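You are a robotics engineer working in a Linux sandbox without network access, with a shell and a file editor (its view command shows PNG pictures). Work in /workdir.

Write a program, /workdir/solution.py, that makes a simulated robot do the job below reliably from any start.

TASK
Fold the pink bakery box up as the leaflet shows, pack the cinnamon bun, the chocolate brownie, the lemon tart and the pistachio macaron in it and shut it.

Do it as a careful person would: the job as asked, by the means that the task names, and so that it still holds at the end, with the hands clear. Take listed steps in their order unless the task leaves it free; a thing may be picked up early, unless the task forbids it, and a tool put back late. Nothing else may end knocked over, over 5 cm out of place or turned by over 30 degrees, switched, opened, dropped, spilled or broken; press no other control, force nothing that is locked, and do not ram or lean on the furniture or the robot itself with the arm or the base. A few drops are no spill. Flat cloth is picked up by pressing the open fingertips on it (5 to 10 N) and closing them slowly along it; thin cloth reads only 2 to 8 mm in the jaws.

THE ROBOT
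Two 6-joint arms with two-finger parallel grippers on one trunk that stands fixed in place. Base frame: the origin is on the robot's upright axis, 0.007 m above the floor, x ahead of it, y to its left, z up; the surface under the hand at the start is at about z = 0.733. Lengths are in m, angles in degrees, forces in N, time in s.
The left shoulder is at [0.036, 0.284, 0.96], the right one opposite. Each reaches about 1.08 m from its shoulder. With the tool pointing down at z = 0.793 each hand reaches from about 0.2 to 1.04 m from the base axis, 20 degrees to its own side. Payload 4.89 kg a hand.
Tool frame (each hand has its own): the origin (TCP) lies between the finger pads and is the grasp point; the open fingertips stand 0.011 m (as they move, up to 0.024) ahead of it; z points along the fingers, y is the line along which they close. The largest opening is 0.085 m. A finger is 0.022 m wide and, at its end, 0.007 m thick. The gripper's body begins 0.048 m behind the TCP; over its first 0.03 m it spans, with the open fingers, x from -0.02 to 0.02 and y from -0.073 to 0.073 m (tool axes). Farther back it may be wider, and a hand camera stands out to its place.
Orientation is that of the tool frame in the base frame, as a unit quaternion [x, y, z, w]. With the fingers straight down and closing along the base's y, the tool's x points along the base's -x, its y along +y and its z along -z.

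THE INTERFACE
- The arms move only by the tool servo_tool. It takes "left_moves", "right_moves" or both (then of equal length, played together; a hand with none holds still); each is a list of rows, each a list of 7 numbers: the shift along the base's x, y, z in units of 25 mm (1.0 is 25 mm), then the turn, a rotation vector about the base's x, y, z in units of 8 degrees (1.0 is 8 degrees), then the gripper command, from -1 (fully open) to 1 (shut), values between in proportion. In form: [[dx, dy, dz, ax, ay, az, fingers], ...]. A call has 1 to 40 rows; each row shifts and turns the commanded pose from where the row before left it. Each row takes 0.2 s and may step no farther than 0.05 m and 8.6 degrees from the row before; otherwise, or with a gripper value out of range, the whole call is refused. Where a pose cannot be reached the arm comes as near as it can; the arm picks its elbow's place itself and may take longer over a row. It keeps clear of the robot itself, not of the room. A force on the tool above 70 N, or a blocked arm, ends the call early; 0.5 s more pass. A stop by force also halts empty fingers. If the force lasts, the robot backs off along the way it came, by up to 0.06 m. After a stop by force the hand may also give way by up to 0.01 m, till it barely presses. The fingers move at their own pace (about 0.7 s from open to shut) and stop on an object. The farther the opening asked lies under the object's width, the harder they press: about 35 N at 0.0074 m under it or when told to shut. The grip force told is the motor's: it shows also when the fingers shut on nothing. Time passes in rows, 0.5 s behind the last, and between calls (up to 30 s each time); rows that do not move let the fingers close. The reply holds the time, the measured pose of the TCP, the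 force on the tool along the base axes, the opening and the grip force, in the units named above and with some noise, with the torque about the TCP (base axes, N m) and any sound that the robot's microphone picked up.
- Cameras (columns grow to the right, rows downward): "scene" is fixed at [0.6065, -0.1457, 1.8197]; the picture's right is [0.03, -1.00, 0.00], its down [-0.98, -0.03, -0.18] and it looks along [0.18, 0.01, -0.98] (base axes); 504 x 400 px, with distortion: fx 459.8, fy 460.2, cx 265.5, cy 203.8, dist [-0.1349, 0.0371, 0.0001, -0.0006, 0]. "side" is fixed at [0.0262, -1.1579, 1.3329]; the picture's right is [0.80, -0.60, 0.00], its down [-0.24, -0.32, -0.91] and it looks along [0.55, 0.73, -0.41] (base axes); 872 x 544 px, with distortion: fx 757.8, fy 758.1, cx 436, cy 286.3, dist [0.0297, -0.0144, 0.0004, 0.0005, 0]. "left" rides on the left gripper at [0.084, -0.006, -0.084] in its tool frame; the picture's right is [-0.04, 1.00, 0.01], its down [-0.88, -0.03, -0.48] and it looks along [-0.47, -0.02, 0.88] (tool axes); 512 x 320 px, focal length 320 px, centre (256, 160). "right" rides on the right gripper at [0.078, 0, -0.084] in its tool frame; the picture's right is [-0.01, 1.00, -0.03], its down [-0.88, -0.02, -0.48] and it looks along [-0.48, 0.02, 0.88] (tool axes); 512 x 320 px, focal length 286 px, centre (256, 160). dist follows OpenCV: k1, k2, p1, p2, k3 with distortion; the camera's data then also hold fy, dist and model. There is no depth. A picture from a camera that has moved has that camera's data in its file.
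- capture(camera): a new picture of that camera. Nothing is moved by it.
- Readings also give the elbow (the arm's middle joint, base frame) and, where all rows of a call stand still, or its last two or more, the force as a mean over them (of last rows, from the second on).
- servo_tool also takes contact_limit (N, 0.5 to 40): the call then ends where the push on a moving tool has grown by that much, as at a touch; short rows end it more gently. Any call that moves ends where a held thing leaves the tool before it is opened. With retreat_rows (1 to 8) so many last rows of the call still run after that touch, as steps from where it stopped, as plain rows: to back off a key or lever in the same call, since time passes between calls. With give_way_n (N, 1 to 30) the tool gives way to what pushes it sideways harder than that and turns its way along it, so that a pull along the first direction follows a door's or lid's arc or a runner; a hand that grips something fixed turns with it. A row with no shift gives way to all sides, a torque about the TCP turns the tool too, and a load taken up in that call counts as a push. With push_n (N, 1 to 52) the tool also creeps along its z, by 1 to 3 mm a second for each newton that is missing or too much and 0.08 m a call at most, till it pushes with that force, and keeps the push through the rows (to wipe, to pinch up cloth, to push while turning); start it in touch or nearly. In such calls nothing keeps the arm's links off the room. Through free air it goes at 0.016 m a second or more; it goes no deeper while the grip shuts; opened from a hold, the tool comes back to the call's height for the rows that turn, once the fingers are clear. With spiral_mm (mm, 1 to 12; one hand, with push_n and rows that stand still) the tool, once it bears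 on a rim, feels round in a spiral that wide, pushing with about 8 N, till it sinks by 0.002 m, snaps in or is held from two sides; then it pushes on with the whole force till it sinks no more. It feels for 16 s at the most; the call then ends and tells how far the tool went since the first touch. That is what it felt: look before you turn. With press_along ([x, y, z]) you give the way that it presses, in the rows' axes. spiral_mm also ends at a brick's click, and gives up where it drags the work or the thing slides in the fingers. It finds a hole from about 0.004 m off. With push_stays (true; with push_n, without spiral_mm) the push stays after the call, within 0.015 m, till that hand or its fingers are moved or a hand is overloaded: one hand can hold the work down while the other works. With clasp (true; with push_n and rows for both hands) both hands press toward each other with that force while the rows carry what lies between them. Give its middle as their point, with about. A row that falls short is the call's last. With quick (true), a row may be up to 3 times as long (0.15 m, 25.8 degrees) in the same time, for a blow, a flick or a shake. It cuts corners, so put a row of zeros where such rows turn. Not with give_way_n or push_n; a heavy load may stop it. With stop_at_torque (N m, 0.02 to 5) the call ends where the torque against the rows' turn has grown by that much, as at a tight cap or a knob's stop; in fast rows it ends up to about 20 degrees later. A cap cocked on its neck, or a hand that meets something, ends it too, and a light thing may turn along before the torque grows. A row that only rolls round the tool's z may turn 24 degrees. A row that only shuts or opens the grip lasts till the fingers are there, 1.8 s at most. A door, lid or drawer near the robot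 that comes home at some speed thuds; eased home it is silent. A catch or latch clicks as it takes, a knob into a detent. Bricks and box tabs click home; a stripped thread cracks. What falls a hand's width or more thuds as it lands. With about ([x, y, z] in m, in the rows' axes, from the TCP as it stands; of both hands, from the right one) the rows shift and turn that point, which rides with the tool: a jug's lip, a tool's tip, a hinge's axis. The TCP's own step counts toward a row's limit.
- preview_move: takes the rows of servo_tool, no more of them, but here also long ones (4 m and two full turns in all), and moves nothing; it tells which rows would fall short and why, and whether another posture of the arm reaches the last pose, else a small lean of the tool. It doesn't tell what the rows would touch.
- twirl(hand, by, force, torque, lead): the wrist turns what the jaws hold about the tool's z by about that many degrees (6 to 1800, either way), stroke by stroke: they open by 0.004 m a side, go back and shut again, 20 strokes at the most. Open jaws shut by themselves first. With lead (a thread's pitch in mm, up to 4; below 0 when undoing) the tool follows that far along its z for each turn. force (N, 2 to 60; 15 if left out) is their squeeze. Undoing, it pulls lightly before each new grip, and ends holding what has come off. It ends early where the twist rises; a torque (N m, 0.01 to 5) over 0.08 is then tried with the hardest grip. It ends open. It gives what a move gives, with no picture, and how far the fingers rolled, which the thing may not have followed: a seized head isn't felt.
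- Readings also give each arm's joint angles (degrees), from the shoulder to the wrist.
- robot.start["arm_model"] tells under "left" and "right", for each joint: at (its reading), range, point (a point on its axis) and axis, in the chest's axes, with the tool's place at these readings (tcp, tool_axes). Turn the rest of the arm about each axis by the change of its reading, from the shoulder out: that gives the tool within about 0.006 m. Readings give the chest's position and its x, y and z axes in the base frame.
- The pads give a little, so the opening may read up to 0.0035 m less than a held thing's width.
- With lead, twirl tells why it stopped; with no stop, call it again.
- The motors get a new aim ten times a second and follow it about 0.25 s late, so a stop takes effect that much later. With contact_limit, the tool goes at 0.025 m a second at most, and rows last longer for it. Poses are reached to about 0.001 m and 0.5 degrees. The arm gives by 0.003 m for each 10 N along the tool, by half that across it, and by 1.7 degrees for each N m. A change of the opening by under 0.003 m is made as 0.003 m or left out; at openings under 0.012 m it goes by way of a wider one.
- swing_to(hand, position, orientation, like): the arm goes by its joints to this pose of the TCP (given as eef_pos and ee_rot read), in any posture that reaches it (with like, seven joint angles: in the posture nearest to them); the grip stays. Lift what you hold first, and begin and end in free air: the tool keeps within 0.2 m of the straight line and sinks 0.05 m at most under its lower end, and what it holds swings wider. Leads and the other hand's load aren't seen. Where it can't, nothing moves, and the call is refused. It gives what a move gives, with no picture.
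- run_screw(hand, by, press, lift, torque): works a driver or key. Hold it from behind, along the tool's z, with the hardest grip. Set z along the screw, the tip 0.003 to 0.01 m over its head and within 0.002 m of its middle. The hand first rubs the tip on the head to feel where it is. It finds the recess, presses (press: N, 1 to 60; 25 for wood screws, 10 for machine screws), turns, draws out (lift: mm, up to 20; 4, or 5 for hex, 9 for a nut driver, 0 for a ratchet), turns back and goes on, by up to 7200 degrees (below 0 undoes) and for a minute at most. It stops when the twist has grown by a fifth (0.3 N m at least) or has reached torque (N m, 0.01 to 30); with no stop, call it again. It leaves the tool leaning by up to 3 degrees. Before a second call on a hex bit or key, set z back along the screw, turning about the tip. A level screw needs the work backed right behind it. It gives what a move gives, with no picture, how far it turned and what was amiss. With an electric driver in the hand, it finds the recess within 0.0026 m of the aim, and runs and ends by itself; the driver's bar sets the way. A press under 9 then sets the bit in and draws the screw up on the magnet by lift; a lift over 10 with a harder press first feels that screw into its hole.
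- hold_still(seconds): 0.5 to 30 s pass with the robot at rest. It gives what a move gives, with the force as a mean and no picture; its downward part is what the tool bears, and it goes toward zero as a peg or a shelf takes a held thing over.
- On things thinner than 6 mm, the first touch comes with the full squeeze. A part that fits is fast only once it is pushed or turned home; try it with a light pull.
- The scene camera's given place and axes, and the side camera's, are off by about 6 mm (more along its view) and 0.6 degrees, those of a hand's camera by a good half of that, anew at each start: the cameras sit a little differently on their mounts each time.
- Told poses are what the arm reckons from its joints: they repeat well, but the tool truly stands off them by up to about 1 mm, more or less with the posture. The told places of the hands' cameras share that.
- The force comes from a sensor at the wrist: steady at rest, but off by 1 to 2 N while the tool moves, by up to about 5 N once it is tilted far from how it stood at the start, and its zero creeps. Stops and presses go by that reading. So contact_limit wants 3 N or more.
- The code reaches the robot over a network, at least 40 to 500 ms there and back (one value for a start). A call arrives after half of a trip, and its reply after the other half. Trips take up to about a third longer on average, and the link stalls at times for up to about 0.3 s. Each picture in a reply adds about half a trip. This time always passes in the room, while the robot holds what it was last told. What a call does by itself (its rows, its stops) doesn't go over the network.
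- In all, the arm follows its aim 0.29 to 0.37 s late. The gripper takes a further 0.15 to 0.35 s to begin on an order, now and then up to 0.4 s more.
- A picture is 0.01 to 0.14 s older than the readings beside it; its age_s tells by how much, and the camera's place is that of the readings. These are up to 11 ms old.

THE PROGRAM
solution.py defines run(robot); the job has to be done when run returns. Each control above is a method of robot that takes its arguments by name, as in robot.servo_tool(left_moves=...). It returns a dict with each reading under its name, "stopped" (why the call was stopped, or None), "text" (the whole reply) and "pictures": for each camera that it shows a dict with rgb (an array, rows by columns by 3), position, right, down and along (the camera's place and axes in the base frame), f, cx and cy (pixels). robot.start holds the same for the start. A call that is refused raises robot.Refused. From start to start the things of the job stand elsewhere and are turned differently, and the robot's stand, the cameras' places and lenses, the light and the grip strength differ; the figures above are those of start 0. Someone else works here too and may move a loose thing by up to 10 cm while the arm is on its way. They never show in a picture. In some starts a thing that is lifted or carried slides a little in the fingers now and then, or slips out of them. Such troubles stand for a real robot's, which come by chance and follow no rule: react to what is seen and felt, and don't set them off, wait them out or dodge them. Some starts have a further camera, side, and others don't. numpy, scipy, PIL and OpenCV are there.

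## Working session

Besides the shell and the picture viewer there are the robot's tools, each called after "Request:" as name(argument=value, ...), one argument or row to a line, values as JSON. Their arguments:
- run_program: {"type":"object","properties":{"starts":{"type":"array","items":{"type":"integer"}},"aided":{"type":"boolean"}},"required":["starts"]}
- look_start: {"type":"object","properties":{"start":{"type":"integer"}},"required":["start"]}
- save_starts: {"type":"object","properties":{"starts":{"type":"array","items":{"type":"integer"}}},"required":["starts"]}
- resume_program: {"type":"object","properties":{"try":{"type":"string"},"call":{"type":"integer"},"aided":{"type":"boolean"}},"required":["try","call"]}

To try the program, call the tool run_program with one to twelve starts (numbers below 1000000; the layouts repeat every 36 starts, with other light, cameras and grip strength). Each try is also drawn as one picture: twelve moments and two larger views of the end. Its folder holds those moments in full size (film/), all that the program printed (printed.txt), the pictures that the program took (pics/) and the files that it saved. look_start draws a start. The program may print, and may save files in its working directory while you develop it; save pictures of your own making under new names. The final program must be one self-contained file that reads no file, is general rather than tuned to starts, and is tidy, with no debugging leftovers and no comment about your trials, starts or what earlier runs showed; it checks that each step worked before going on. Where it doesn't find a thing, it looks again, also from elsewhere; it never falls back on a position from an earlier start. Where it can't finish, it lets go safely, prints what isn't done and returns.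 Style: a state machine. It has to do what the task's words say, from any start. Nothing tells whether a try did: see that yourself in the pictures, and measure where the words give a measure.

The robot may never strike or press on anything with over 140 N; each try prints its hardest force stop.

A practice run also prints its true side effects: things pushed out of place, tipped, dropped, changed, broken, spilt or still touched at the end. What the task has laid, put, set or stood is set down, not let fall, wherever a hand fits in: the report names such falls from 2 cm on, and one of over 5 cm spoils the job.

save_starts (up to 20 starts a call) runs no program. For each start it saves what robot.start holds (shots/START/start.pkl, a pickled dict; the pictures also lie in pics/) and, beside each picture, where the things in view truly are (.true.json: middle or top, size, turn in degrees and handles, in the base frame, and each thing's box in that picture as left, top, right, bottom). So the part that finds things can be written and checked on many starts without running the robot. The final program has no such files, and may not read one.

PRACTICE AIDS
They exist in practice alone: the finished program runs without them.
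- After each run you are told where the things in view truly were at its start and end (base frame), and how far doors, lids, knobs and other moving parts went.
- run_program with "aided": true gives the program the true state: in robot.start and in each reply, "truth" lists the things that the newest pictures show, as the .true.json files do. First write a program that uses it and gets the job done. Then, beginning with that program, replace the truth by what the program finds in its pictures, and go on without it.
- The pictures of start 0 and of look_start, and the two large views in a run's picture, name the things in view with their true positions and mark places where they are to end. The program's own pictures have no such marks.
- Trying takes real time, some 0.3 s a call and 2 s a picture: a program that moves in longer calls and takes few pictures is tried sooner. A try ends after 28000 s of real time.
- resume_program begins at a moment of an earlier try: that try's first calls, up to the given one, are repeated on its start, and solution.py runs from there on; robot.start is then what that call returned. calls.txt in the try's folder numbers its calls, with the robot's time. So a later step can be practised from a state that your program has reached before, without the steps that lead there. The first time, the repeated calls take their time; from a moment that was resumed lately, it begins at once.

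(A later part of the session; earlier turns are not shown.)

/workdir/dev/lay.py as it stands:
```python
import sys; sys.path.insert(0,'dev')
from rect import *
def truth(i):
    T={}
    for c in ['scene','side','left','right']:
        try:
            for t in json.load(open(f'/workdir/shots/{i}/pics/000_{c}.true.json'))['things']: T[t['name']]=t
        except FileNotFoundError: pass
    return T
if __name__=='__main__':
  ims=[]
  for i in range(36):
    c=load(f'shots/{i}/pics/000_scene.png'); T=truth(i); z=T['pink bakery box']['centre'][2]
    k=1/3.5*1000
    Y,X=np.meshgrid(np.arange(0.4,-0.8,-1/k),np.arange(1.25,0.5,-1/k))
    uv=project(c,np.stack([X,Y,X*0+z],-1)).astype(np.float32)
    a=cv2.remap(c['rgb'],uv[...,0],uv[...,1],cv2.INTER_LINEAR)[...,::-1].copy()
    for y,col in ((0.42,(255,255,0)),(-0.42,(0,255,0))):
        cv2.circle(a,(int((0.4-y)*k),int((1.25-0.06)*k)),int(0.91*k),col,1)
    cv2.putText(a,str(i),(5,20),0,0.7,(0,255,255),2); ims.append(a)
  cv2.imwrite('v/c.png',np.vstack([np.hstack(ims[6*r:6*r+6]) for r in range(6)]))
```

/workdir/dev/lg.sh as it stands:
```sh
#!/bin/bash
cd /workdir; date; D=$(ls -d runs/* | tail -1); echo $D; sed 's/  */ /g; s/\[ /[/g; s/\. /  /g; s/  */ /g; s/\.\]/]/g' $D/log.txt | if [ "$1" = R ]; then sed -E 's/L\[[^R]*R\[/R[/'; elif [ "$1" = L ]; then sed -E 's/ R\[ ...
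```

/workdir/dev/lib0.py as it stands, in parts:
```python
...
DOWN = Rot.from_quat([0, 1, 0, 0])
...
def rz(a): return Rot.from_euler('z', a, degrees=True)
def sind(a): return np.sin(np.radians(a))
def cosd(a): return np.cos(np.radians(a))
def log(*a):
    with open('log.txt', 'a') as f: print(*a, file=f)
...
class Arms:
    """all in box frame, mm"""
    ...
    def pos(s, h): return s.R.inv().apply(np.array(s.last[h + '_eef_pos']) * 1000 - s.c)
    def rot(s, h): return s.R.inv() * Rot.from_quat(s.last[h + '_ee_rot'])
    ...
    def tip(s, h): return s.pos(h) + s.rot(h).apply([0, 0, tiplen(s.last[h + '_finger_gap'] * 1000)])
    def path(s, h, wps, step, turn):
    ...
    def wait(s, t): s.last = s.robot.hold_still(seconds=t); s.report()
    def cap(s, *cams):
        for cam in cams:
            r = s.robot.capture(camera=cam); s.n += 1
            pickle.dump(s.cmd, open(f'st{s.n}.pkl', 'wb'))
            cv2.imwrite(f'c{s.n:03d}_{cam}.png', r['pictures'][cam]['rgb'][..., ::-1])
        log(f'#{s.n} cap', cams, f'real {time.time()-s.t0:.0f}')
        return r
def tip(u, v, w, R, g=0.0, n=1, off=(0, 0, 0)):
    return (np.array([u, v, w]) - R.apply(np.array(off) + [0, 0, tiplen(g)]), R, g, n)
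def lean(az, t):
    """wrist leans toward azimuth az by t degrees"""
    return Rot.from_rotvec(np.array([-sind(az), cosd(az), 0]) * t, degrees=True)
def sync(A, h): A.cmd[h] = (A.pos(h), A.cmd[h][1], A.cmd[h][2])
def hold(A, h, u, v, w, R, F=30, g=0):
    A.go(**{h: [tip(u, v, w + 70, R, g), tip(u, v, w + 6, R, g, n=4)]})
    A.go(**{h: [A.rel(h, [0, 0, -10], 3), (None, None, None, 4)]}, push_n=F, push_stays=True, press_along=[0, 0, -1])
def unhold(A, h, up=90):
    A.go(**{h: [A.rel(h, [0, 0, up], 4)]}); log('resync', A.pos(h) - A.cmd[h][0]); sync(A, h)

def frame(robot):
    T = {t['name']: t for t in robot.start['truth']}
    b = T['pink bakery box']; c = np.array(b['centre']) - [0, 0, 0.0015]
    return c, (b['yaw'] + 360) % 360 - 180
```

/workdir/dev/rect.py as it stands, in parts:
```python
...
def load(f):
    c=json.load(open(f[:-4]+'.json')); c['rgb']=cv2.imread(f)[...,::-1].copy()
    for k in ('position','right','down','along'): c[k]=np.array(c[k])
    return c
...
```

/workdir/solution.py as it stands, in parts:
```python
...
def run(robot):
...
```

```bash
cd /workdir; dev/lg.sh R; ls -la --time-style=full-iso runs/013*/log.txt runs/013*/st1.pkl runs/014*/log.txt runs/014*/st1.pkl
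```

```text
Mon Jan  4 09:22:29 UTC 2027
runs/013_start6
#1 t3.3 R[90 -299.9 199.4] F[-0.5 0.5 0 ] g85.2/0 | [0 0 2] -179.0 0 
#2 t9.0 R[89.6 -300 199.7] F[-0.2 -0.3 0.4] g85.2/0 | [0 0 2] -179.0 0 
#3 t11.4 R[88.8 -299.9 200.8] F[-0 -0.2 0.3] g85.2/0 | [-0 -1 2] -179.0 0 
#4 t15.0 R[93.4 -265.2 7.4] F[0.2 -0 0.5] g85.2/0 | [-0 -1 2] -179.0 0 
#5 t17.2 R[94.2 -265 3.3] F[-0.4 -0.1 1.2] g85.2/1 stopped in row 6 (right hand): the force on the tool changed by as much as was asked; the | [-0 -1 2] -179.0 0 
#6 t19.0 R[86.7 -265 3.2] F[1.3 0.3 2.4] g85.2/0 | [-0 -1 2] -179.0 0 
#7 t20.2 R[86 -264.7 4 ] F[9.9 -0.7 -0.4] g85.6/1 | [-0 -1 2] -179.0 0 LW1
#8 t21.6 R[85.9 -264.7 3.6] F[10.3 -0.6 0.6] g85.6/1 | [-0 -1 2] -179.0 0 
#9 t23.0 R[85.7 -265.2 3.5] F[11.2 0.1 0.6] g85.6/1 | [-0 -1 2] -179.0 0 
edge 43.35436488290967 46.057420144556836 0.32097614840250444
#10 t26.1 R[68.8 -264.7 35.5] F[0 0.2 0.1] g85.2/0 | [1 -1 2] -179.0 0 LW14
#11 t28.2 R[89.1 -264.5 4.8] F[0 0.3 0.3] g85.2/0 | [1 -1 2] -179.0 0 LW14
#12 t31.5 R[39.7 -264.5 38.8] F[4.5 -0.2 1.9] g85.2/1 | [1 -1 2] -179.0 0 LW94
#13 t33.6 R[18.8 -264.2 34.2] F[4.9 0 0.7] g85.2/1 | [1 -1 2] -179.0 0 LW127
#14 t36.3 R[78.7 -264.5 34.5] F[-0.4 -0.4 0.3] g85.2/0 | [1 -1 2] -179.0 0 LW66
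#15 t38.9 R[18 -264.2 33.4] F[4.3 -0.2 0.5] g85.2/0 | [1 -1 2] -179.0 0 LW129
#16 t69.9 R[17.8 -264.4 33.5] F[3.4 -0.6 0.6] g85.2/1 | [1 -1 2] -179.0 0 LW129
#17 t72.7 R[78.6 -264.1 34.2] F[-0.6 -0.2 0.1] g85.2/0 | [1 -1 2] -179.0 0 LW77
#18 t75.6 R[10.1 -264.1 24.3] F[2.8 0.1 2.2] g85.2/1 | [1 -1 2] -179.0 0 LW148
#19 t78.5 R[78.5 -264.4 33.4] F[-0.4 -0.4 0.2] g85.2/0 | [1 -1 2] -179.0 0 LW82
#20 t81.6 R[5.1 -264.1 12.6] F[3.1 0 3.5] g85.2/1 | [1 -1 2] -179.0 0 LW169
#21 t84.7 R[78.9 -263.8 32.7] F[-0.3 -0.2 0.2] g85.2/0 | [1 -1 2] -179.0 0 LW91
#22 t86.3 R[84 -263.9 91.5] F[-0.5 -0.5 -0.1] g85.2/0 | [1 -1 2] -179.0 0 LW91
#23 t90.6 R[-0.5 -330.6 6.4] F[0.2 -0.2 0 ] g85.2/0 | [1 -1 2] -179.0 0 LW91
#24 t92.6 R[-0.3 -330.1 3.4] F[-0.1 0 0.7] g85.2/0 stopped in row 5 (right hand): the force on the tool changed by as much as was asked; the | [1 -1 2] -179.0 0 LW91
#25 t94.3 R[0.2 -323.7 3.6] F[-0.1 -0.7 0.1] g85.2/0 | [1 -1 2] -179.0 0 LW91
#26 t95.6 R[0.2 -321.1 3.5] F[0.1 -0.9 0.2] g85.2/0 | [1 -1 2] -179.0 0 LW91
#27 t97.0 R[0.2 -320.8 3.5] F[1.1 -6.6 -0.1] g85.2/0 | [1 -1 2] -179.0 0 LW91
#28 t98.3 R[0.3 -320.7 3.6] F[-0.5 -9.3 0 ] g85.2/0 | [1 -1 2] -179.0 0 LW91 FLAP0
#29 t99.5 R[0.2 -320.6 3.6] F[-0.3 -12.6 0.4] g85.6/1 | [1 -1 2] -179.0 0 LW91
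edge 40.573985655634054 45.033726418794025 0.4235718870902083
#30 t102.6 R[0.4 -305 37.2] F[-1.2 -6.5 2.1] g85.6/1 | [1 -1 2] -179.0 0 LW91 FLAP49
#31 t104.7 R[0.8 -325.2 5.6] F[-0.1 -0.5 0.1] g85.2/0 | [1 -1 2] -179.0 0 LW91 FLAP21
#32 t108.0 R[0.4 -272.8 38.2] F[-0.1 -3.7 -1.4] g85.2/0 | [1 -1 2] -179.0 0 LW91 FLAP98
#33 t110.5 R[2.7 -245.7 28.2] F[4.8 -10.8 4.1] g85.2/0 | [1 -1 2] -179.0 0 LW91 FLAP144
#34 t113.5 R[0.4 -315.6 35.8] F[-0.3 -0.1 0.2] g85.2/0 | [1 -1 2] -179.0 0 LW91 FLAP76
#35 t116.8 R[3.3 -239.6 13.1] F[6.5 -10.3 6.2] g85.2/1 | [1 -1 2] -179.0 0 LW91 FLAP170
#36 t119.9 R[0.3 -315.6 35.9] F[-0 -0.6 0.2] g85.2/0 | [1 -1 2] -179.0 0 LW91 FLAP90
#37 t123.2 R[2.9 -239.5 12.5] F[6.8 -10.6 6.4] g85.2/1 | [1 -1 2] -179.0 0 LW91 FLAP172
#38 t134.2 R[2.9 -239.4 12.3] F[6.8 -10.2 6 ] g85.2/0 | [1 -1 2] -179.0 0 LW91 FLAP172
#39 t137.2 R[0.7 -315.5 36 ] F[-0.1 -0.7 0.1] g85.2/0 | [1 -1 2] -179.0 0 LW91 FLAP103
#40 t138.8 R[0.6 -320.9 92.8] F[-0 -0.2 0.2] g85.2/0 | [1 -1 2] -179.0 0 LW91 FLAP103
-rw-r--r-- 1 agent agent 5988 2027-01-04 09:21:22.645122655 +0000 runs/013_start42/log.txt
-rw-r--r-- 1 agent agent  460 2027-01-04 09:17:45.324257708 +0000 runs/013_start42/st1.pkl
-rw-r--r-- 1 agent agent 5999 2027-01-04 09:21:59.269132172 +0000 runs/013_start6/log.txt
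-rw-r--r-- 1 agent agent  460 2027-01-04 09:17:45.212846925 +0000 runs/013_start6/st1.pklls: cannot access 'runs/014*/log.txt': No such file or directory
ls: cannot access 'runs/014*/st1.pkl': No such file or directory
```

```bash
cd /workdir; python3 - <<'E'
import pickle,sys,numpy as np
sys.path.insert(0,'dev')
from lay import truth
s=pickle.load(open('shots/0/start.pkl','rb'))
print(s['arm_model'])
print([k for k in s])
for i in range(36):
    T=truth(i); b=T['pink bakery box']; s=pickle.load(open(f'shots/{i}/start.pkl','rb'))
    c=np.array(b['centre']); yaw=(b['yaw']+360)%360-180
    oth=[(n,np.round(np.array(t.get('centre',t.get('top')))-c,2).tolist()) for n,t in T.items() if 'bakery' not in n and not any(k in n for k in('bun','brownie','tart','macaron')) and np.linalg.norm(np.array(t.get('centre',t.get('top')))[:2]-c[:2])<0.6 and t.get('centre',t.get('top'))[2]>0.72]
    print(i,c,yaw,'L',round(np.hypot(c[0]-.06,c[1]-.42),3),'R',round(np.hypot(c[0]-.06,c[1]+.42),3),np.round(s['left_eef_pos'],2),np.round(s['right_eef_pos'],2),oth)
E
```

```text
{'left': {'at': [9.83, 7.91, 0.0, 94.14, 102.08, 89.99, 9.86], 'range': [[-170.0, 170.0], [-95.0, 112.0], [0.0, 0.0], [2.0, 164.0], [-66.0, 273.0], [-170.0, 170.0], [-175.0, 175.0]], 'point': [[0.06, 0.42, 0.0], [0.0365, 0.284, 0.0], [0.0365, 0.284, 0.0], [0.1164, 0.4031, 0.421], [0.4942, 0.3377, 0.3392], [0.4725, 0.2126, 0.3392], [0.5711, 0.1955, 0.2392]], 'axis': [[0.0, 0.0, -1.0], [0.1707, 0.9853, 0.0], [0.0, 0.0, 0.0], [0.1707, 0.9853, 0.0], [-0.1707, -0.9853, 0.0], [0.9853, -0.1707, 0.0006], [-0.0006, 0.0003, 1.0]], 'slides': [False, False, False, False, False, False, False], 'tcp': [0.5712, 0.1954, 0.0972], 'tool_axes': [[-1.0, -0.0007, -0.0006], [-0.0007, 1.0, -0.0003], [0.0006, -0.0003, -1.0]]}, 'right': {'at': [0.5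, 16.64, 0.0, 92.2, 108.88, 90.0, 0.51], 'range': [[-170.0, 170.0], [-95.0, 112.0], [0.0, 0.0], [2.0, 164.0], [-66.0, 273.0], [-170.0, 170.0], [-175.0, 175.0]], 'point': [[0.06, -0.42, 0.0], [0.0588, -0.282, 0.0], [0.0588, -0.282, 0.0], [0.1817, -0.4119, 0.4072], [0.5526, -0.4087, 0.2806], [0.5515, -0.2817, 0.2806], [0.6516, -0.2809, 0.1807]], 'axis': [[0.0, 0.0, 1.0], [-0.0087, 1.0, 0.0], [0.0, 0.0, 0.0], [-0.0087, 1.0, 0.0], [0.0087, -1.0, 0.0], [-1.0, -0.0087, -0.0006], [0.0006, 0.0, -1.0]], 'slides': [False, False, False, False, False, False, False], 'tcp': [0.6517, -0.2808, 0.0386], 'tool_axes': [[-1.0, 0.0002, -0.0006], [0.0002, 1.0, 0.0], [0.0006, 0.0, -1.0]]}}
['stopped', 'text', 'clock', 'left_eef_pos', 'left_ee_rot', 'left_wrist_force', 'left_ft_torque', 'left_finger_gap', 'left_finger_force', 'left_joint angles', 'left_elbow', 'right_eef_pos', 'right_ee_rot', 'right_wrist_force', 'right_ft_torque', 'right_finger_gap', 'right_finger_force', 'right_joint angles', 'right_elbow', 'chest position', 'chest axes', 'pictures', 'arm_model']
0 [ 0.749 -0.244  0.734] -13.0 L 0.957 R 0.711 [0.57 0.2  1.06] [ 0.65 -0.28  1.  ] []
1 [ 0.771 -0.294  0.74 ] -2.0 L 1.008 R 0.722 [0.54 0.14 1.03] [ 0.58 -0.33  1.03] [('walnut serving board', [0.04, 0.32, 0.0])]
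2 [ 0.803 -0.132  0.732] 23.0 L 0.926 R 0.797 [0.57 0.25 0.98] [ 0.53 -0.18  0.98] [('walnut serving board', [0.03, 0.31, 0.0])]
3 [ 0.796 -0.278  0.742] 3.0 L 1.014 R 0.75 [0.68 0.24 1.04] [ 0.53 -0.28  1.04] [('walnut serving board', [0.05, 0.34, 0.01])]
4 [ 0.781 -0.158  0.732] 2.0 L 0.924 R 0.767 [0.54 0.25 1.05] [ 0.54 -0.15  1.04] []
5 [ 0.773 -0.283  0.749] -10.0 L 1.001 R 0.726 [0.54 0.15 1.06] [ 0.58 -0.25  1.03] []
6 [ 0.753 -0.085  0.75 ] 1.0 L 0.857 R 0.77 [0.66 0.46 1.03] [ 0.63 -0.14  1.01] []
7 [ 0.768 -0.24   0.739] -2.0 L 0.968 R 0.731 [0.71 0.34 1.03] [ 0.65 -0.24  1.06] [('walnut serving board', [0.05, 0.34, 0.0])]
8 [ 0.777 -0.174  0.748] -4.0 L 0.931 R 0.758 [0.62 0.21 1.  ] [ 0.66 -0.23  0.99] [('walnut serving board', [0.04, 0.31, 0.0])]
9 [ 0.853 -0.33   0.734] 1.0 L 1.091 R 0.798 [0.55 0.11 1.04] [ 0.62 -0.44  1.05] []
10 [ 0.766 -0.24   0.749] 8.0 L 0.966 R 0.729 [0.62 0.14 1.  ] [ 0.65 -0.39  1.01] []
11 [ 0.793 -0.158  0.75 ] 6.0 L 0.933 R 0.778 [0.67 0.36 0.99] [ 0.65 -0.21  1.05] [('walnut serving board', [0.01, 0.3, 0.01])]
12 [ 0.81  -0.258  0.738] -5.0 L 1.011 R 0.767 [0.69 0.26 1.  ] [ 0.6  -0.28  1.03] [('walnut serving board', [-0.01, 0.33, 0.01])]
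13 [ 0.8   -0.003  0.741] 16.0 L 0.852 R 0.849 [0.52 0.37 1.04] [ 0.62 -0.14  1.01] [('walnut serving board', [-0.02, 0.3, 0.0])]
14 [ 0.773 -0.161  0.732] -21.0 L 0.92 R 0.759 [0.56 0.21 1.07] [ 0.54 -0.17  1.06] []
15 [ 0.759 -0.264  0.736] -7.0 L 0.978 R 0.716 [0.59 0.21 1.05] [ 0.63 -0.33  1.03] []
16 [ 0.797 -0.192  0.741] 0.0 L 0.958 R 0.771 [0.68 0.24 1.05] [ 0.72 -0.36  0.98] [('walnut serving board', [0.05, 0.29, 0.0])]
17 [ 0.758 -0.191  0.732] -7.0 L 0.928 R 0.735 [0.71 0.29 1.  ] [ 0.57 -0.27  1.05] [('walnut serving board', [-0.01, 0.33, 0.01])]
18 [ 0.833 -0.083  0.733] 16.0 L 0.922 R 0.843 [0.64 0.29 0.99] [ 0.54 -0.14  1.02] [('walnut serving board', [0.01, 0.33, 0.0])]
19 [ 0.804 -0.229  0.739] -1.0 L 0.987 R 0.768 [0.67 0.2  1.01] [ 0.56 -0.29  1.03] [('walnut serving board', [0.03, 0.31, 0.0])]
20 [ 0.791 -0.335  0.749] 4.0 L 1.051 R 0.736 [0.55 0.1  1.06] [ 0.58 -0.36  1.  ] []
21 [ 0.806 -0.193  0.741] -18.0 L 0.966 R 0.78 [0.51 0.24 1.04] [ 0.68 -0.28  1.04] []
22 [ 0.732 -0.444  0.745] -17.0 L 1.095 R 0.672 [0.64 0.08 0.98] [ 0.48 -0.45  1.  ] [('walnut serving board', [0.1, 0.31, 0.0])]
23 [ 0.826 -0.356  0.736] -13.0 L 1.09 R 0.769 [0.55 0.1  1.01] [ 0.54 -0.42  1.05] []
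24 [ 0.782 -0.394  0.736] -9.0 L 1.088 R 0.722 [0.64 0.05 0.99] [ 0.57 -0.43  1.04] [('walnut serving board', [0.03, 0.29, 0.0])]
25 [ 0.84  -0.23   0.741] 2.0 L 1.015 R 0.803 [0.54 0.16 1.04] [ 0.57 -0.33  1.02] [('walnut serving board', [-0.01, 0.34, 0.01])]
26 [ 0.797 -0.155  0.742] 11.0 L 0.935 R 0.783 [0.58 0.21 1.05] [ 0.58 -0.27  1.06] [('walnut serving board', [-0.02, 0.32, 0.0])]
27 [ 0.76  -0.316  0.748] -9.0 L 1.016 R 0.708 [0.59 0.15 1.02] [ 0.49 -0.37  1.07] [('walnut serving board', [0.03, 0.34, 0.01])]
28 [ 0.792 -0.009  0.747] 9.0 L 0.848 R 0.839 [0.5  0.4  1.01] [ 0.6  -0.12  1.  ] [('walnut serving board', [-0.08, 0.34, 0.0])]
29 [ 0.775 -0.118  0.744] 7.0 L 0.895 R 0.776 [0.51 0.22 1.07] [ 0.57 -0.18  0.98] []
30 [ 0.826 -0.162  0.75 ] 10.0 L 0.962 R 0.808 [0.53 0.19 1.  ] [ 0.62 -0.31  1.07] []
31 [ 0.835 -0.16   0.751] 6.0 L 0.968 R 0.817 [0.66 0.25 1.  ] [ 0.69 -0.25  1.  ] [('walnut serving board', [-0.03, 0.33, 0.0])]
32 [ 0.804 -0.297  0.748] 2.0 L 1.033 R 0.754 [0.64 0.29 1.01] [ 0.63 -0.31  1.04] []
33 [ 0.825 -0.148  0.741] 8.0 L 0.953 R 0.812 [0.63 0.39 1.  ] [ 0.59 -0.25  1.05] [('walnut serving board', [-0.03, 0.34, 0.0])]
34 [ 0.778 -0.298  0.736] -5.0 L 1.015 R 0.728 [0.55 0.09 0.98] [ 0.63 -0.48  1.06] []
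35 [ 0.837 -0.173  0.747] 0.0 L 0.977 R 0.815 [0.52 0.21 1.01] [ 0.53 -0.18  1.07] [('walnut serving board', [0.02, 0.29, 0.01])]
```

```bash
cd /workdir/dev; cat > kin.py <<'E'
import numpy as np
from scipy.spatial.transform import Rotation as Rot
from scipy.spatial.distance import cdist
def tiplen(g): return 10.6 - 43.4 + np.sqrt(57.15**2 - (g / 2 - 5.3)**2)
def ik(hand, p, R):
    """base frame mm -> dict"""
    s = 1 if hand == 'right' else -1
    M = R.as_matrix(); zt = M[:, 2]; W = p - 242 * zt
    J = np.array([60, -420 * s, 960.]); d = W - J; rho = np.hypot(*d[:2])
    az = np.arctan2(d[1], d[0]) - s * np.arcsin(134 / rho)
    er = np.array([np.cos(az), np.sin(az), 0]); ey = np.array([-np.sin(az), np.cos(az), 0]); el = s * ey
    a5 = np.cross(zt, ey); sing = np.linalg.norm(a5); a5 /= sing
    P4 = W - 100 * a5; r, z = (P4 - J) @ er, (P4 - J)[2]; D = np.hypot(r, z); Dc = min(D, 816.9)
    e = np.arctan2(z, r) + np.arccos((425**2 + Dc**2 - 392**2) / (2 * 425 * Dc))
    E = J + 425 * (np.cos(e) * er + np.sin(e) * np.array([0, 0, 1]))
    q6 = s * np.degrees(np.arctan2(np.cross(-a5, M[:, 0]) @ zt, -a5 @ M[:, 0]))
    q3 = 180 - np.degrees(np.arccos((425**2 + 392**2 - Dc**2) / (2 * 425 * 392)))
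    q2 = 90 - np.degrees(e); q4 = q2 + q3 + np.degrees(np.arctan2(a5[2], a5 @ er))
    return dict(slack=817 - D, q=np.array([s * np.degrees(az), q2, q3, q4, np.degrees(np.arccos(zt @ el)), q6]), J=J, E=E, P4=P4, W=W, el=el, a5=a5, zt=zt)
def seg(a, b, r, n):
    return np.c_[np.linspace(a, b, n), np.full(n, r)]
def box(lo, hi, r):
    ax = [np.linspace(l + r, h - r, max(1, int(np.ceil((h - l - 2 * r) / r)) + 1)) if h - l > 2 * r else [(l + h) / 2] for l, h in zip(lo, hi)]
    P = np.stack(np.meshgrid(*ax), -1).reshape(-1, 3); return np.c_[P, np.full(len(P), r * 1.1)]
def gripper(g):
    t = tiplen(g); S = [seg([0, 0, -120], [0, 0, -150], 38, 3), box([-25, -38, -100], [25, 38, -50], 16), box([62, -22, -122], [106, 22, -78], 14), box([-57, -17, -132], [-30, 17, -83], 10), seg([30, 0, -135], [70, 0, -110], 10, 4)]
    for s in (-1, 1):
        for x in (-5, 5): S.append(seg([x, s * (g / 2 + 6), t - 6], [x, s * (g / 2 + 7), t - 40], 6.5, 6))
        k = [0, s * (g / 2 + 16), t - 52]; o = [0, s * (52 + g * .1), -72 - g * .2]
        S += [seg(k, o, 14, 5), seg(o, [0, s * 30, -85], 14, 3), seg([0, s * (g / 2 + 5), t - 50], [0, s * 12, -70], 13, 4)]
    return np.vstack(S)
def spheres(hand, p, R, g):
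    k = ik(hand, p, R); el = k['el']; G = gripper(g); G[:, :3] = R.apply(G[:, :3]) + p
    P4o = k['P4'] - 127 * el
    A = np.vstack([seg(k['J'] + 138 * el, k['E'] + 138 * el, 58, 12), seg(k['E'] + 150 * el, k['E'], 60, 4), seg(k['E'] + 7 * el, P4o, 45, 12), seg(P4o - 20 * el, k['P4'], 42, 5),
                   seg(k['P4'] - 20 * k['a5'], k['W'], 42, 5), seg(k['W'] - 20 * k['zt'], k['W'] + 90 * k['zt'], 41, 5)])
    return k, G, A
def gap(a, b):
    D = cdist(a[:, :3], b[:, :3]) - a[:, 3:4] - b[:, 3]; i, j = np.unravel_index(D.argmin(), D.shape)
    return D[i, j], (a[i, :3] + b[j, :3]) / 2
if __name__ == '__main__':
    import pickle
    np.set_printoptions(precision=1, suppress=True)
    for i in (0, 5, 22):
        s = pickle.load(open(f'/workdir/shots/{i}/start.pkl', 'rb'))
        for h in ('left', 'right'):
            k = ik(h, np.array(s[h + '_eef_pos']) * 1000, Rot.from_quat(s[h + '_ee_rot'])); print(k['q'], s[h + '_joint angles'], k['E'] + 7 * k['el'], s[h + '_elbow'])
E
python3 kin.py
cat > dry.py <<'E'
"""dry run of a program on a kinematic mock: prints reach, wrist and clearance per call"""
import sys, pickle, os, importlib.util, traceback
sys.path.insert(0, '/workdir/dev')
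from kin import *
from lay import truth
np.set_printoptions(precision=0, suppress=True, linewidth=200)
class Mock:
    class Refused(Exception): pass
    def __init__(s, i, verbose):
        s.start = pickle.load(open(f'/workdir/shots/{i}/start.pkl', 'rb')); s.T = truth(i); s.start['truth'] = list(s.T.values()); s.i = i
        s.st = {h: [np.array(s.start[h + '_eef_pos']) * 1000, Rot.from_quat(s.start[h + '_ee_rot']), 85.] for h in ('left', 'right')}
        b = s.T['pink bakery box']; s.c = np.array(b['centre']) * 1000 - [0, 0, 1.5]; s.R = Rot.from_euler('z', b['yaw'] - 180, degrees=True)
        s.cakes = np.array([[*(np.array(t['centre']) * 1000 + [dx, dy, 0]), 15] for n, t in s.T.items() if n in ('cinnamon bun', 'chocolate brownie', 'lemon tart', 'pistachio macaron') for dx in (-11, 11) for dy in (-11, 11)])
        s.t = 0; s.n = 0; s.verbose = verbose; s.worst = {}; s.dry = True
        s.S = {h: spheres(h, *s.st[h]) for h in s.st}
    def reply(s):
        r = dict(s.start); r.update(clock=round(s.t, 1), text='', stopped=None)
        for h, (p, R, g) in s.st.items(): r.update({h + '_eef_pos': p / 1000, h + '_ee_rot': R.as_quat(), h + '_finger_gap': g / 1000})
        return r
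    def servo_tool(s, **kw):
        H = [h for h in s.st if h + '_moves' in kw]; m = {}; s.n += 1
        def low(k, v, x=''):
            if k not in m or v < m[k][0]: m[k] = (round(float(v)), x)
        N = len(kw[H[0] + '_moves']); assert N <= 40
        for i in range(N):
            for h in H:
                row = np.array(kw[h + '_moves'][i]); st = s.st[h]; q0 = s.S[h][0]['q']
                assert np.linalg.norm(row[:3]) <= 2 and np.linalg.norm(row[3:6]) * 8 <= 8.6
                st[0] = st[0] + row[:3] * 25; st[1] = Rot.from_rotvec(row[3:6] * 8, degrees=True) * st[1]; st[2] = (1 - row[6]) * 42.5
                k, G, A = s.S[h] = spheres(h, *st); L = h[0].upper()
                low('reach' + L, k['slack']); low('j6' + L, 175 - abs(k['q'][5]) if abs(k['q'][5] - q0[5]) < 90 else -99); low('j5' + L, min(k['q'][4], 180 - k['q'][4]))
                B = np.vstack([G[G[:, 3] > 7], A]); low('table' + L, (B[:, 2] - B[:, 3]).min() - s.c[2]); low('cake' + L, gap(np.vstack([G, A]), s.cakes)[0])
            d, x = gap(np.vstack(s.S['left'][1:]), np.vstack(s.S['right'][1:])); low('arms', d, s.R.inv().apply(x - s.c))
        s.t += N * .2 + 1
        who = '/'.join(f'{f.name}:{f.lineno}' for f in traceback.extract_stack()[-5:-2] if 'solution' in f.filename)
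        lim = dict(reach=8, j6=6, j5=25, table=15, cake=10, arms=15)
        bad = {k: v for k, v in m.items() if v[0] < lim[k.rstrip('LR')]}
        if s.verbose: print(s.n, who, ' '.join(f'{k}{v[0]}{v[1]}' for k, v in m.items()))
        for k, v in bad.items():
            key = (k, who.rsplit(':', 1)[0])
            if key not in s.worst or v[0] < s.worst[key][0]: s.worst[key] = (*v, who)
        return s.reply()
    def hold_still(s, seconds): s.t += seconds + .5; s.n += 1; return s.reply()
    def capture(s, camera): s.n += 1; return dict(pictures={camera: s.start['pictures'].get(camera, s.start['pictures']['scene'])}, truth=s.start['truth'])
if __name__ == '__main__':
    os.makedirs('/tmp/dry', exist_ok=True); os.chdir('/tmp/dry')
    sp = importlib.util.spec_from_file_location('solution', '/workdir/solution.py'); M = importlib.util.module_from_spec(sp); sp.loader.exec_module(M)
    v = '-v' in sys.argv
    for i in [int(a) for a in sys.argv[1:] if a != '-v'] or range(36):
        r = Mock(i, v); M.run(r)
        print(f'== {i}: {r.n} calls {r.t:.0f} s', '; '.join(f'{k[0]} {v[0]}{v[1]} @{v[2]}' for k, v in r.worst.items()))
E
```

```text
[  9.8   7.9  94.1 102.   90.    9.8] [9.8, 7.9, 0.0, 94.1, 102.1, 90.0, 9.9] [ 116.6  403.1 1380.9] [0.117, 0.403, 1.3808]
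[  0.5  16.6  92.2 108.9  90.    0.5] [0.5, 16.6, 0.0, 92.2, 108.9, 90.0, 0.5] [ 181.5 -412.  1367.2] [0.1819, -0.4119, 1.367]
[ 15.3   6.9  95.1 102.1  89.9  15.3] [15.3, 6.9, 0.0, 95.1, 102.1, 90.0, 15.3] [ 107.6  399.7 1381.9] [0.1081, 0.4002, 1.382]
[  4.3   7.   99.7 106.7  90.    4.3] [4.3, 7.0, 0.0, 99.7, 106.7, 90.0, 4.3] [ 111.2 -409.2 1381.8] [0.1109, -0.4088, 1.3821]
[ 19.1  26.4  81.  107.4  90.1  19. ] [19.1, 26.4, 0.0, 81.1, 107.5, 90.1, 19.0] [ 236.5  351.5 1340.6] [0.236, 0.3521, 1.341]
[-22.   -9.  119.2 110.2  90.1 -21.9] [-22.0, -9.0, 0.0, 119.2, 110.2, 90.1, -22.0] [   0.7 -388.5 1379.7] [0.0011, -0.3879, 1.38]
```

```bash
cd /workdir/dev; cat >> lib0.py <<'E'
def pose(roll=0, az=0, t=0): return lean(az, t) * rz(roll) * DOWN
def point(A, h, off):
    return A.pos(h) + A.rot(h).apply(np.array(off) + [0, 0, tiplen(A.last[h + '_finger_gap'] * 1000)])
def lift(A, h, c, az, r0, R0, end=40, F=12, under=12):
    g = 85; n = np.array([cosd(az), sind(az), 0]); R = lean(az, 4) * R0
    off = (0, 42.5 * np.sign(R0.apply([0, 1, 0]) @ n), 0)
    P = lambda d, w, k=1: tip(c[0] + d * n[0], c[1] + d * n[1], w, R, g, n=k, off=off)
    go = lambda w, **k: A.go(**{h: w}, **k)
    go([P(r0 - 15, 90), P(r0 - 15, 11, 4)])
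    go([P(r0 - 15, -2)], step=1.5, contact_limit=3); z = point(A, h, off)[2] - 3.0; sync(A, h)
    if hasattr(A.robot, 'dry'): z = 2
    go([P(r0 - 15, z + 7), P(r0 + 7, z + 7, 2), P(r0 + 7, z - .3, 2), P(r0 + 1, z - .3, 3)])
    go([P(r0 - 8, z - .3)], step=1.5, contact_limit=5); m = (point(A, h, off) - [*c, 0]) @ n; sync(A, h)
    if hasattr(A.robot, 'dry'): m = r0
    log('edge', round(m, 1), round(z, 1))
    go([P(m - 2, z - .3, 2), P(m - 2, z - .3, 3)] + [P(m - 2 - r0 * (1 - cosd(a)), z + r0 * sind(a)) for a in [2, 4, 7] + list(range(10, end + 1, 5))], push_n=F, press_along=[float(x) for x in A.R.apply(-n)])
    p = point(A, h, off); log('  stroke', (p - [*c, 0]) @ n, m - r0 * (1 - cosd(end)))
    go([P(m + 8, z + r0 * sind(end), 3)]); log('  resync', A.pos(h) - A.cmd[h][0]); sync(A, h)
    a0 = np.degrees(np.arcsin((under + 3) / r0))
    go([P(m + 5, z + 2, 3), P(m + 5, z + 2)] + [P(m - 1 - r0 * (1 - cosd(a)), z + r0 * sind(a) - under) for a in np.linspace(a0, 90, 13)])
    def Q(th, r=r0 - 10): return P(m - r0 + r * cosd(th) + 1.5 * sind(th), z + 1.5 + r * sind(th) - 1.5 * cosd(th))
    return P, Q
def side(A, s):
    P, Q = lift(A, 'right', (86.5 * s, 30), 90 - 90 * s, 53.5, pose(90, -90, 12))
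    A.go(right=[Q(a) for a in (100, 110, 120, 128, 133)]); A.wait(6)
    A.go(right=[Q(a) for a in (115, 90, 60)] + [P(25, 90, 2)])
def ear(A, h, su, sv, R, end=155, lean_=77):
    def P(a, z=32, r=44, c=14):
        p = np.array([su * (86.5 + 42 / np.tan(np.radians(lean_)) - r * sind(a) + c * cosd(a)), sv * (88 + r * cosd(a) + c * sind(a)), 44.])
        ax = R.apply([0, 0, 1]); p = p + ax * (32 - 44) / ax[2]
        return tip(p[0], p[1], z, R)
    A.go(**{h: [P(-22, 90), P(-22)]})
    A.go(**{h: [P(a) for a in np.linspace(0, 90, 7)]})
    A.go(**{h: [P(a) for a in np.linspace(105, end, 5)] + [P(end)] * 8})
    A.go(**{h: [P(a) for a in (130, 105, 80, 65)] + [P(65, 90)]})
def roll(A, R):
    h = 'left'
    def at(v, w, g, n=1): return tip(0, v, w, R, g, n=n, off=(0, -g / 2, 0))
    A.go(left=[at(215, 130, 0), at(215, 48, 0, 4)])
    A.go(left=[at(91.5 + 110 * cosd(a) + 15, 110 * sind(a) - 18, g) for a, g in zip((40, 50, 60, 70, 80, 90), (0, 0, 10, 25, 40, 45))])
    for pts in ([(95, 92), (82, 88), (70, 80)], [(60, 70), (52, 60)], [(50, 50), (52, 40)], [(57, 31)]):
        A.go(left=[at(v, w, 45) for v, w in pts], step=8)
    A.cap('right', 'side')
    for v, w, g in ((60, 28, 33), (70, 23, 23), (78, 21, 15), (83.5, 20, 9), (86, 20, 4)):
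        A.go(left=[at(v, w, g, 3)])
    A.go(left=[at(68, 20, 40, 3), at(68, 100, 40, 3)])
    A.cap('right', 'side')
E
cat > e8.py <<'E'
def run(robot):
    A = Arms(robot, *frame(robot))
    A.go(right=[tip(-80,-20,200,pose(90,-90,12),85)], left=[tip(-15,220,200,pose(90,90,22),85)])
    hold(A,'left',-15,175,6,pose(90,90,22),42,85)
    side(A,-1); side(A,1)
    RE=pose(0,-90,10)
    ear(A,'right',1,1,pose(90,-90,15)); ear(A,'right',1,-1,pose(90)); ear(A,'right',-1,-1,pose(90))
    hold(A,'right',0,-25,5,pose(90,-90,15),35)
    unhold(A,'left',110)
    RL=pose(0,180,12)
    ear(A,'left',-1,1,pose(0,135,20))
    A.cap('side','right')
    P,Q=lift(A,'left',(0,91.5),90,110.5,RL,40,9,16)
    A.go(left=[P(60,94,3),P(80,135,2)])
    roll(A,RL)
E
cat lib0.py e8.py > ../solution.py; python3 dry.py -v 0 | cut -c1-190
```

```text
1 run:149 reachL74 j6L82 j5L68 tableL170 cakeL170 reachR256 j6R97 j5R78 tableR170 cakeR325 arms151[-48.   88.8 320.3]
2 run:150/hold:91 reachL80 j6L78 j5L68 tableL45 cakeL52 arms123[-27.3  55.9 206.2]
3 run:150/hold:92 reachL92 j6L78 j5L68 tableL35 cakeL44 arms138[-27.3  57.4 176.3]
4 side:123/lift:108/<lambda>:107 reachR292 j6R99 j5R79 tableR46 cakeR221 arms69[-53.2  91.3 128.4]
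5 side:123/lift:109/<lambda>:107 reachR318 j6R102 j5R80 tableR33 cakeR216 arms69[-53.2  91.3 127.7]
6 side:123/lift:111/<lambda>:107 reachR318 j6R102 j5R80 tableR37 cakeR215 arms69[-53.2  91.3 127.4]
7 side:123/lift:112/<lambda>:107 reachR324 j6R103 j5R80 tableR37 cakeR216 arms75[-56.7  91.3 123.8]
8 side:123/lift:115/<lambda>:107 reachR317 j6R102 j5R80 tableR37 cakeR216 arms71[-53.4  91.3 141.1]
9 side:123/lift:117/<lambda>:107 reachR323 j6R103 j5R80 tableR72 cakeR223 arms76[-57.2  91.3 141.1]
10 side:123/lift:119/<lambda>:107 reachR280 j6R101 j5R80 tableR39 cakeR216 arms55[-33.4  91.3 144.7]
11 run:151/side:124 reachR256 j6R101 j5R79 tableR72 cakeR227 arms50[-23.1  91.3 140.9]
13 run:151/side:125 reachR266 j6R101 j5R80 tableR76 cakeR224 arms52[-25.4  91.3 144.7]
14 side:123/lift:108/<lambda>:107 reachR127 j6R98 j5R77 tableR46 cakeR238 arms72[-25.5  94.3 175.3]
15 side:123/lift:109/<lambda>:107 reachR135 j6R98 j5R77 tableR33 cakeR239 arms90[ 38.2  91.3 127.7]
16 side:123/lift:111/<lambda>:107 reachR115 j6R98 j5R77 tableR37 cakeR241 arms91[ 38.2  91.3 127.4]
17 side:123/lift:112/<lambda>:107 reachR122 j6R98 j5R77 tableR37 cakeR241 arms97[ 41.7  91.3 123.8]
18 side:123/lift:115/<lambda>:107 reachR123 j6R98 j5R77 tableR37 cakeR242 arms90[ 10.8  72.4 118.7]
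19 side:123/lift:117/<lambda>:107 reachR112 j6R98 j5R77 tableR72 cakeR242 arms93[ 14.5  72.4 118.7]
20 side:123/lift:119/<lambda>:107 reachR114 j6R98 j5R77 tableR39 cakeR241 arms67[ 18.4  91.3 144.7]
21 run:151/side:124 reachR174 j6R99 j5R77 tableR72 cakeR239 arms53[  4.7  91.3 141.1]
23 run:151/side:125 reachR139 j6R98 j5R77 tableR76 cakeR241 arms59[ 10.4  91.3 144.7]
24 run:153/ear:131 reachR70 j6R100 j5R76 tableR67 cakeR168 arms56[ 33.3 115.  128.2]
25 run:153/ear:132 reachR86 j6R104 j5R76 tableR67 cakeR145 arms5[  3.  114.3 128.2]
26 run:153/ear:133 reachR159 j6R100 j5R75 tableR67 cakeR179 arms28[ 10.5 103.4 126.5]
27 run:153/ear:134 reachR128 j6R101 j5R76 tableR67 cakeR153 arms6[  1.6 112.9 128.2]
28 run:153/ear:131 reachR131 j6R90 j5R78 tableR69 cakeR200 arms49[ 15.1 101.  150.5]
29 run:153/ear:132 reachR158 j6R90 j5R90 tableR69 cakeR346 arms165[ 19.1  36.6 140.3]
30 run:153/ear:133 reachR177 j6R93 j5R90 tableR69 cakeR303 arms125[ 25.5  60.5 140.3]
31 run:153/ear:134 reachR192 j6R91 j5R90 tableR69 cakeR317 arms135[ 19.7  52.3 140.3]
32 run:153/ear:131 reachR228 j6R91 j5R90 tableR69 cakeR350 arms189[ -6.5  27.1 169.3]
33 run:153/ear:132 reachR305 j6R91 j5R90 tableR69 cakeR336 arms159[-34.1  36.6 140.3]
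34 run:153/ear:133 reachR294 j6R95 j5R90 tableR69 cakeR290 arms114[-40.5  60.5 140.3]
35 run:153/ear:134 reachR294 j6R92 j5R90 tableR69 cakeR307 arms128[-34.7  52.3 140.3]
36 run:154/hold:91 reachR248 j6R93 j5R75 tableR46 cakeR295 arms112[ -7.   59.1 133.9]
37 run:154/hold:92 reachR256 j6R94 j5R75 tableR36 cakeR295 arms112[ -7.   59.1 128.9]
38 run:155/unhold:94 reachL83 j6L78 j5L68 tableL63 cakeL67 arms115[ -7.   59.1 142.7]
39 run:157/ear:131 reachL91 j6L85 j5L70 tableL63 cakeL92 arms128[-23.6  60.7 118.9]
40 run:157/ear:132 reachL144 j6L158 j5L80 tableL63 cakeL85 arms81[-40.5  30.9 130.6]
41 run:157/ear:133 reachL131 j6L155 j5L80 tableL63 cakeL125 arms59[-43.5  10.7 130.6]
42 run:157/ear:134 reachL131 j6L156 j5L80 tableL63 cakeL101 arms60[-41.1  15.1 130.6]
45 run:159/lift:108/<lambda>:107 reachL84 j6L160 j5L84 tableL46 cakeL70 arms75[ -8.9  39.9 127.2]
46 run:159/lift:109/<lambda>:107 reachL89 j6L160 j5L89 tableL33 cakeL66 arms78[-13.9  40.6 119.4]
47 run:159/lift:111/<lambda>:107 reachL89 j6L160 j5L89 tableL37 cakeL47 arms78[-13.9  40.6 119.8]
48 run:159/lift:112/<lambda>:107 reachL92 j6L161 j5L89 tableL37 cakeL53 arms86[-13.9  44.1 116.2]
49 run:159/lift:115/<lambda>:107 reachL80 j6L160 j5L89 tableL37 cakeL55 arms62[ -8.9  33.5 128.5]
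50 run:159/lift:117/<lambda>:107 reachL85 j6L160 j5L89 tableL108 cakeL74 arms74[ -8.9  39.5 128.5]
51 run:159/lift:119/<lambda>:107 reachL40 j6L154 j5L89 tableL39 cakeL49 arms-14[ -8.9 -12.1 154.3]
52 run:160 reachL50 j6L156 j5L89 tableL129 cakeL135 arms5[ -8.9  -0.6 149.2]
53 run:161/roll:138 reachL80 j6L161 j5L88 tableL84 cakeL59 arms111[ -8.4  50.2 164.4]
54 run:161/roll:139 reachL71 j6L159 j5L87 tableL89 cakeL83 arms74[-12.9  29.8 167.2]
55 run:161/roll:141 reachL56 j6L157 j5L86 tableL116 cakeL140 arms36[-12.9  11.5 161.2]
56 run:161/roll:141 reachL50 j6L156 j5L86 tableL96 cakeL166 arms14[-14.2   0.3 157.4]
57 run:161/roll:141 reachL50 j6L156 j5L86 tableL76 cakeL166 arms9[-14.2   2.8 138. ]
58 run:161/roll:141 reachL53 j6L156 j5L86 tableL67 cakeL158 arms10[-14.2   5.3 131.1]
61 run:161/roll:144 reachL53 j6L156 j5L86 tableL64 cakeL161 arms9[-14.1   5.6 126.9]
62 run:161/roll:144 reachL54 j6L156 j5L86 tableL59 cakeL160 arms11[-14.    6.6 125.9]
63 run:161/roll:144 reachL57 j6L156 j5L86 tableL57 cakeL156 arms17[-13.9   9.4 123.3]
64 run:161/roll:144 reachL59 j6L156 j5L86 tableL56 cakeL153 arms21[-13.8  11.6 121.9]
65 run:161/roll:144 reachL59 j6L156 j5L86 tableL56 cakeL153 arms23[-13.7  12.7 121. ]
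66 run:161/roll:145 reachL52 j6L156 j5L86 tableL55 cakeL149 arms20[-14.1  11.  123.2]
== 0: 68 calls 163 s arms 5[  3.  114.3 128.2] @run:153/ear:132; arms -14[ -8.9 -12.1 154.3] @run:159/lift:119/<lambda>:107; arms 5[ -8.9  -0.6 149.2] @run:160; arms 9[-14.2   2.8 138. ] @ru
```

```bash
cd /workdir/dev; sed -i 's/def lift(A, h, c, az, r0, R0, end=40, F=12, under=12)/def lift(A, h, c, az, r0, R0, end=40, F=12, under=12, top=90)/; s/np.linspace(a0, 90, 13)/np.linspace(a0, top, 13)/' lib0.py
sed -i "s/ear(A,'right',1,1,pose(90,-90,15))/ear(A,'right',1,1,pose(90,-90,25))/; s/hold(A,'right',0,-25,5,pose(90,-90,15),35)/hold(A,'right',0,-48,5,pose(90,-90,18),35)/; s/RL,40,9,16)/RL,40,9,16,75)/" e8.py
cat lib0.py e8.py > ../solution.py; python3 dry.py 0 9 13 22 | cut -c1-900
```

```text
== 0: 68 calls 163 s 
== 9: 68 calls 164 s reachR 5 @side:123/lift:117/<lambda>:107; reachR 7 @side:123/lift:119/<lambda>:107; reachR -5 @run:153/ear:131; reachL 0 @run:157/ear:133; reachL -25 @run:159/lift:108/<lambda>:107; reachL -20 @run:159/lift:109/<lambda>:107; reachL -20 @run:159/lift:111/<lambda>:107; reachL -15 @run:159/lift:112/<lambda>:107; reachL -31 @run:159/lift:115/<lambda>:107; reachL -24 @run:159/lift:117/<lambda>:107; reachL -70 @run:159/lift:119/<lambda>:107; reachL -63 @run:160; reachL -79 @run:161/roll:141
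== 13: 68 calls 164 s reachR -25 @side:123/lift:108/<lambda>:107; reachR -17 @side:123/lift:109/<lambda>:107; reachR -39 @side:123/lift:111/<lambda>:107; reachR -31 @side:123/lift:112/<lambda>:107; reachR -30 @side:123/lift:115/<lambda>:107; reachR -42 @side:123/lift:117/<lambda>:107; reachR -40 @side:123/lift:119/<lambda>:107; reachR -12 @run:151/side:125; reachR -56 @run:153/ear:131
== 22: 68 calls 163 s reachL -75 @run:160; reachL -31 @run:150/hold:91; reachL -34 @run:155/unhold:94; reachL -27 @run:157/ear:131; reachL -46 @run:159/lift:108/<lambda>:107; reachL -40 @run:159/lift:109/<lambda>:107; reachL -40 @run:159/lift:111/<lambda>:107; reachL -37 @run:159/lift:112/<lambda>:107; reachL -50 @run:159/lift:115/<lambda>:107; reachL -45 @run:159/lift:117/<lambda>:107; reachL -81 @run:159/lift:119/<lambda>:107; reachL -87 @run:161/roll:141
```

Request:
run_program(
  starts=[0],
  aided=true,
)

```text
start 0: the program ran to its end; ended at 149 s after 68 calls; force stops 0; side effects: bakebox is still touched; picture: runs/014_start0/film.png
truly, at the start (base frame, m): pink bakery box middle [0.749, -0.244, 0.734], turned 167.0 degrees; cinnamon bun middle [0.841, 0.051, 0.758], turned -176.0 degrees; pink bakery box inside top [0.748, -0.246, 0.736], turned 167.0 degrees; chocolate brownie middle [0.775, 0.102, 0.756], turned -14.0 degrees; lemon tart middle [0.697, 0.066, 0.755], turned -113.0 degrees; pistachio macaron middle [0.918, 0.107, 0.757], turned 52.0 degrees; pink bakery box right side middle [0.638, -0.219, 0.734], turned to 0.0 degrees (shut 90.0, open 0.0); pink bakery box right back ear middle [0.613, -0.334, 0.734], turned to 0.0 degrees (shut 90.0, open 0.0); pink bakery box back wall middle [0.723, -0.359, 0.734], turned to -0.0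 degrees (shut 90.0, open 0.0); pink bakery box right front ear middle [0.664, -0.105, 0.734], turned to -0.0 degrees (shut 90.0, open 0.0); pink bakery box right lid wing middle [0.597, -0.451, 0.734], turned to 0.0 degrees (shut 90.0, open 0.0); pink bakery box lid middle [0.698, -0.47, 0.734], turned to 0.0 degrees (shut 90.0, open 0.0); pink bakery box front wall middle [0.775, -0.129, 0.734], turned to -0.0 degrees (shut 90.0, open 0.0); pink bakery box left side middle [0.859, -0.269, 0.734], turned to 0.0 degrees (shut 90.0, open 0.0); pink bakery box left back ear middle [0.833, -0.384, 0.734], turned to 0.0 degrees (shut 90.0, open 0.0); pink bakery box wall top middle [0.781, -0.1, 0.734], turned to -0.0 degrees (shut 90.0, open 0.0)
truly, at the end (base frame, m): pink bakery box middle [0.695, -0.245, 0.734], turned 151.0 degrees; cinnamon bun middle [0.841, 0.051, 0.758], turned -176.0 degrees; pink bakery box inside top [0.695, -0.246, 0.736], turned 151.0 degrees; chocolate brownie middle [0.775, 0.102, 0.756], turned -14.0 degrees; lemon tart middle [0.697, 0.066, 0.755], turned -113.0 degrees; pistachio macaron middle [0.918, 0.107, 0.757], turned 52.0 degrees; pink bakery box left side middle [0.779, -0.291, 0.759], turned to 70.5 degrees (shut 90.0, open 0.0); pink bakery box left back ear middle [0.723, -0.394, 0.759], turned to -0.5 degrees (shut 90.0, open 0.0); pink bakery box left front ear middle [0.827, -0.184, 0.762], turned to 18.0 degrees (shut 90.0, open 0.0); pink bakery box back wall middle [0.639, -0.349, 0.734], turned to 0.0 degrees (shut 90.0, open 0.0); pink bakery box front wall middle [0.752, -0.141, 0.734], turned to 0.0 degrees (shut 90.0, open 0.0); pink bakery box wall top middle [0.766, -0.115, 0.734], turned to -0.2 degrees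 (shut 90.0, open 0.0); pink bakery box inner wall middle [0.78, -0.089, 0.734], turned to 0.2 degrees (shut 90.0, open 0.0); pink bakery box right front ear middle [0.652, -0.088, 0.736], turned to 0.0 degrees (shut 90.0, open 0.0); pink bakery box right side middle [0.596, -0.191, 0.736], turned to 4.1 degrees (shut 90.0, open 0.0); pink bakery box right back ear middle [0.54, -0.294, 0.737], turned to 1.2 degrees (shut 90.0, open 0.0)
truly, parts that move: pink bakery box right side turns from 90 (shut) to 0 (open) degrees: 0 at the start, 0 to 20 on the way, 4.1 at the end; pink bakery box right back ear turns from 90 (shut) to 0 (open) degrees: 0 at the start, -0.1 to 1.2 on the way, 1.2 at the end; pink bakery box back wall turns from 90 (shut) to 0 (open) degrees: -0 at the start, -2.3 to 1.8 on the way, 0 at the end; pink bakery box right front ear turns from 90 (shut) to 0 (open) degrees: -0 at the start, -0 to -0 on the way, 0 at the end; pink bakery box right lid wing turns from 90 (shut) to 0 (open) degrees: 0 at the start, 0 to 0 on the way, 0 at the end; pink bakery box lid turns from 90 (shut) to 0 (open) degrees: 0 at the start, 0 to 0 on the way, -0 at the end; pink bakery box front wall turns from 90 (shut) to 0 (open) degrees: -0 at the start, -15.2 to 0.1 on the way, 0 at the end; pink bakery box left side turns from 90 (shut) to 0 (open) degrees: 0 at the start, 0 to 128.1 on the way, 70.5 at the end
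```

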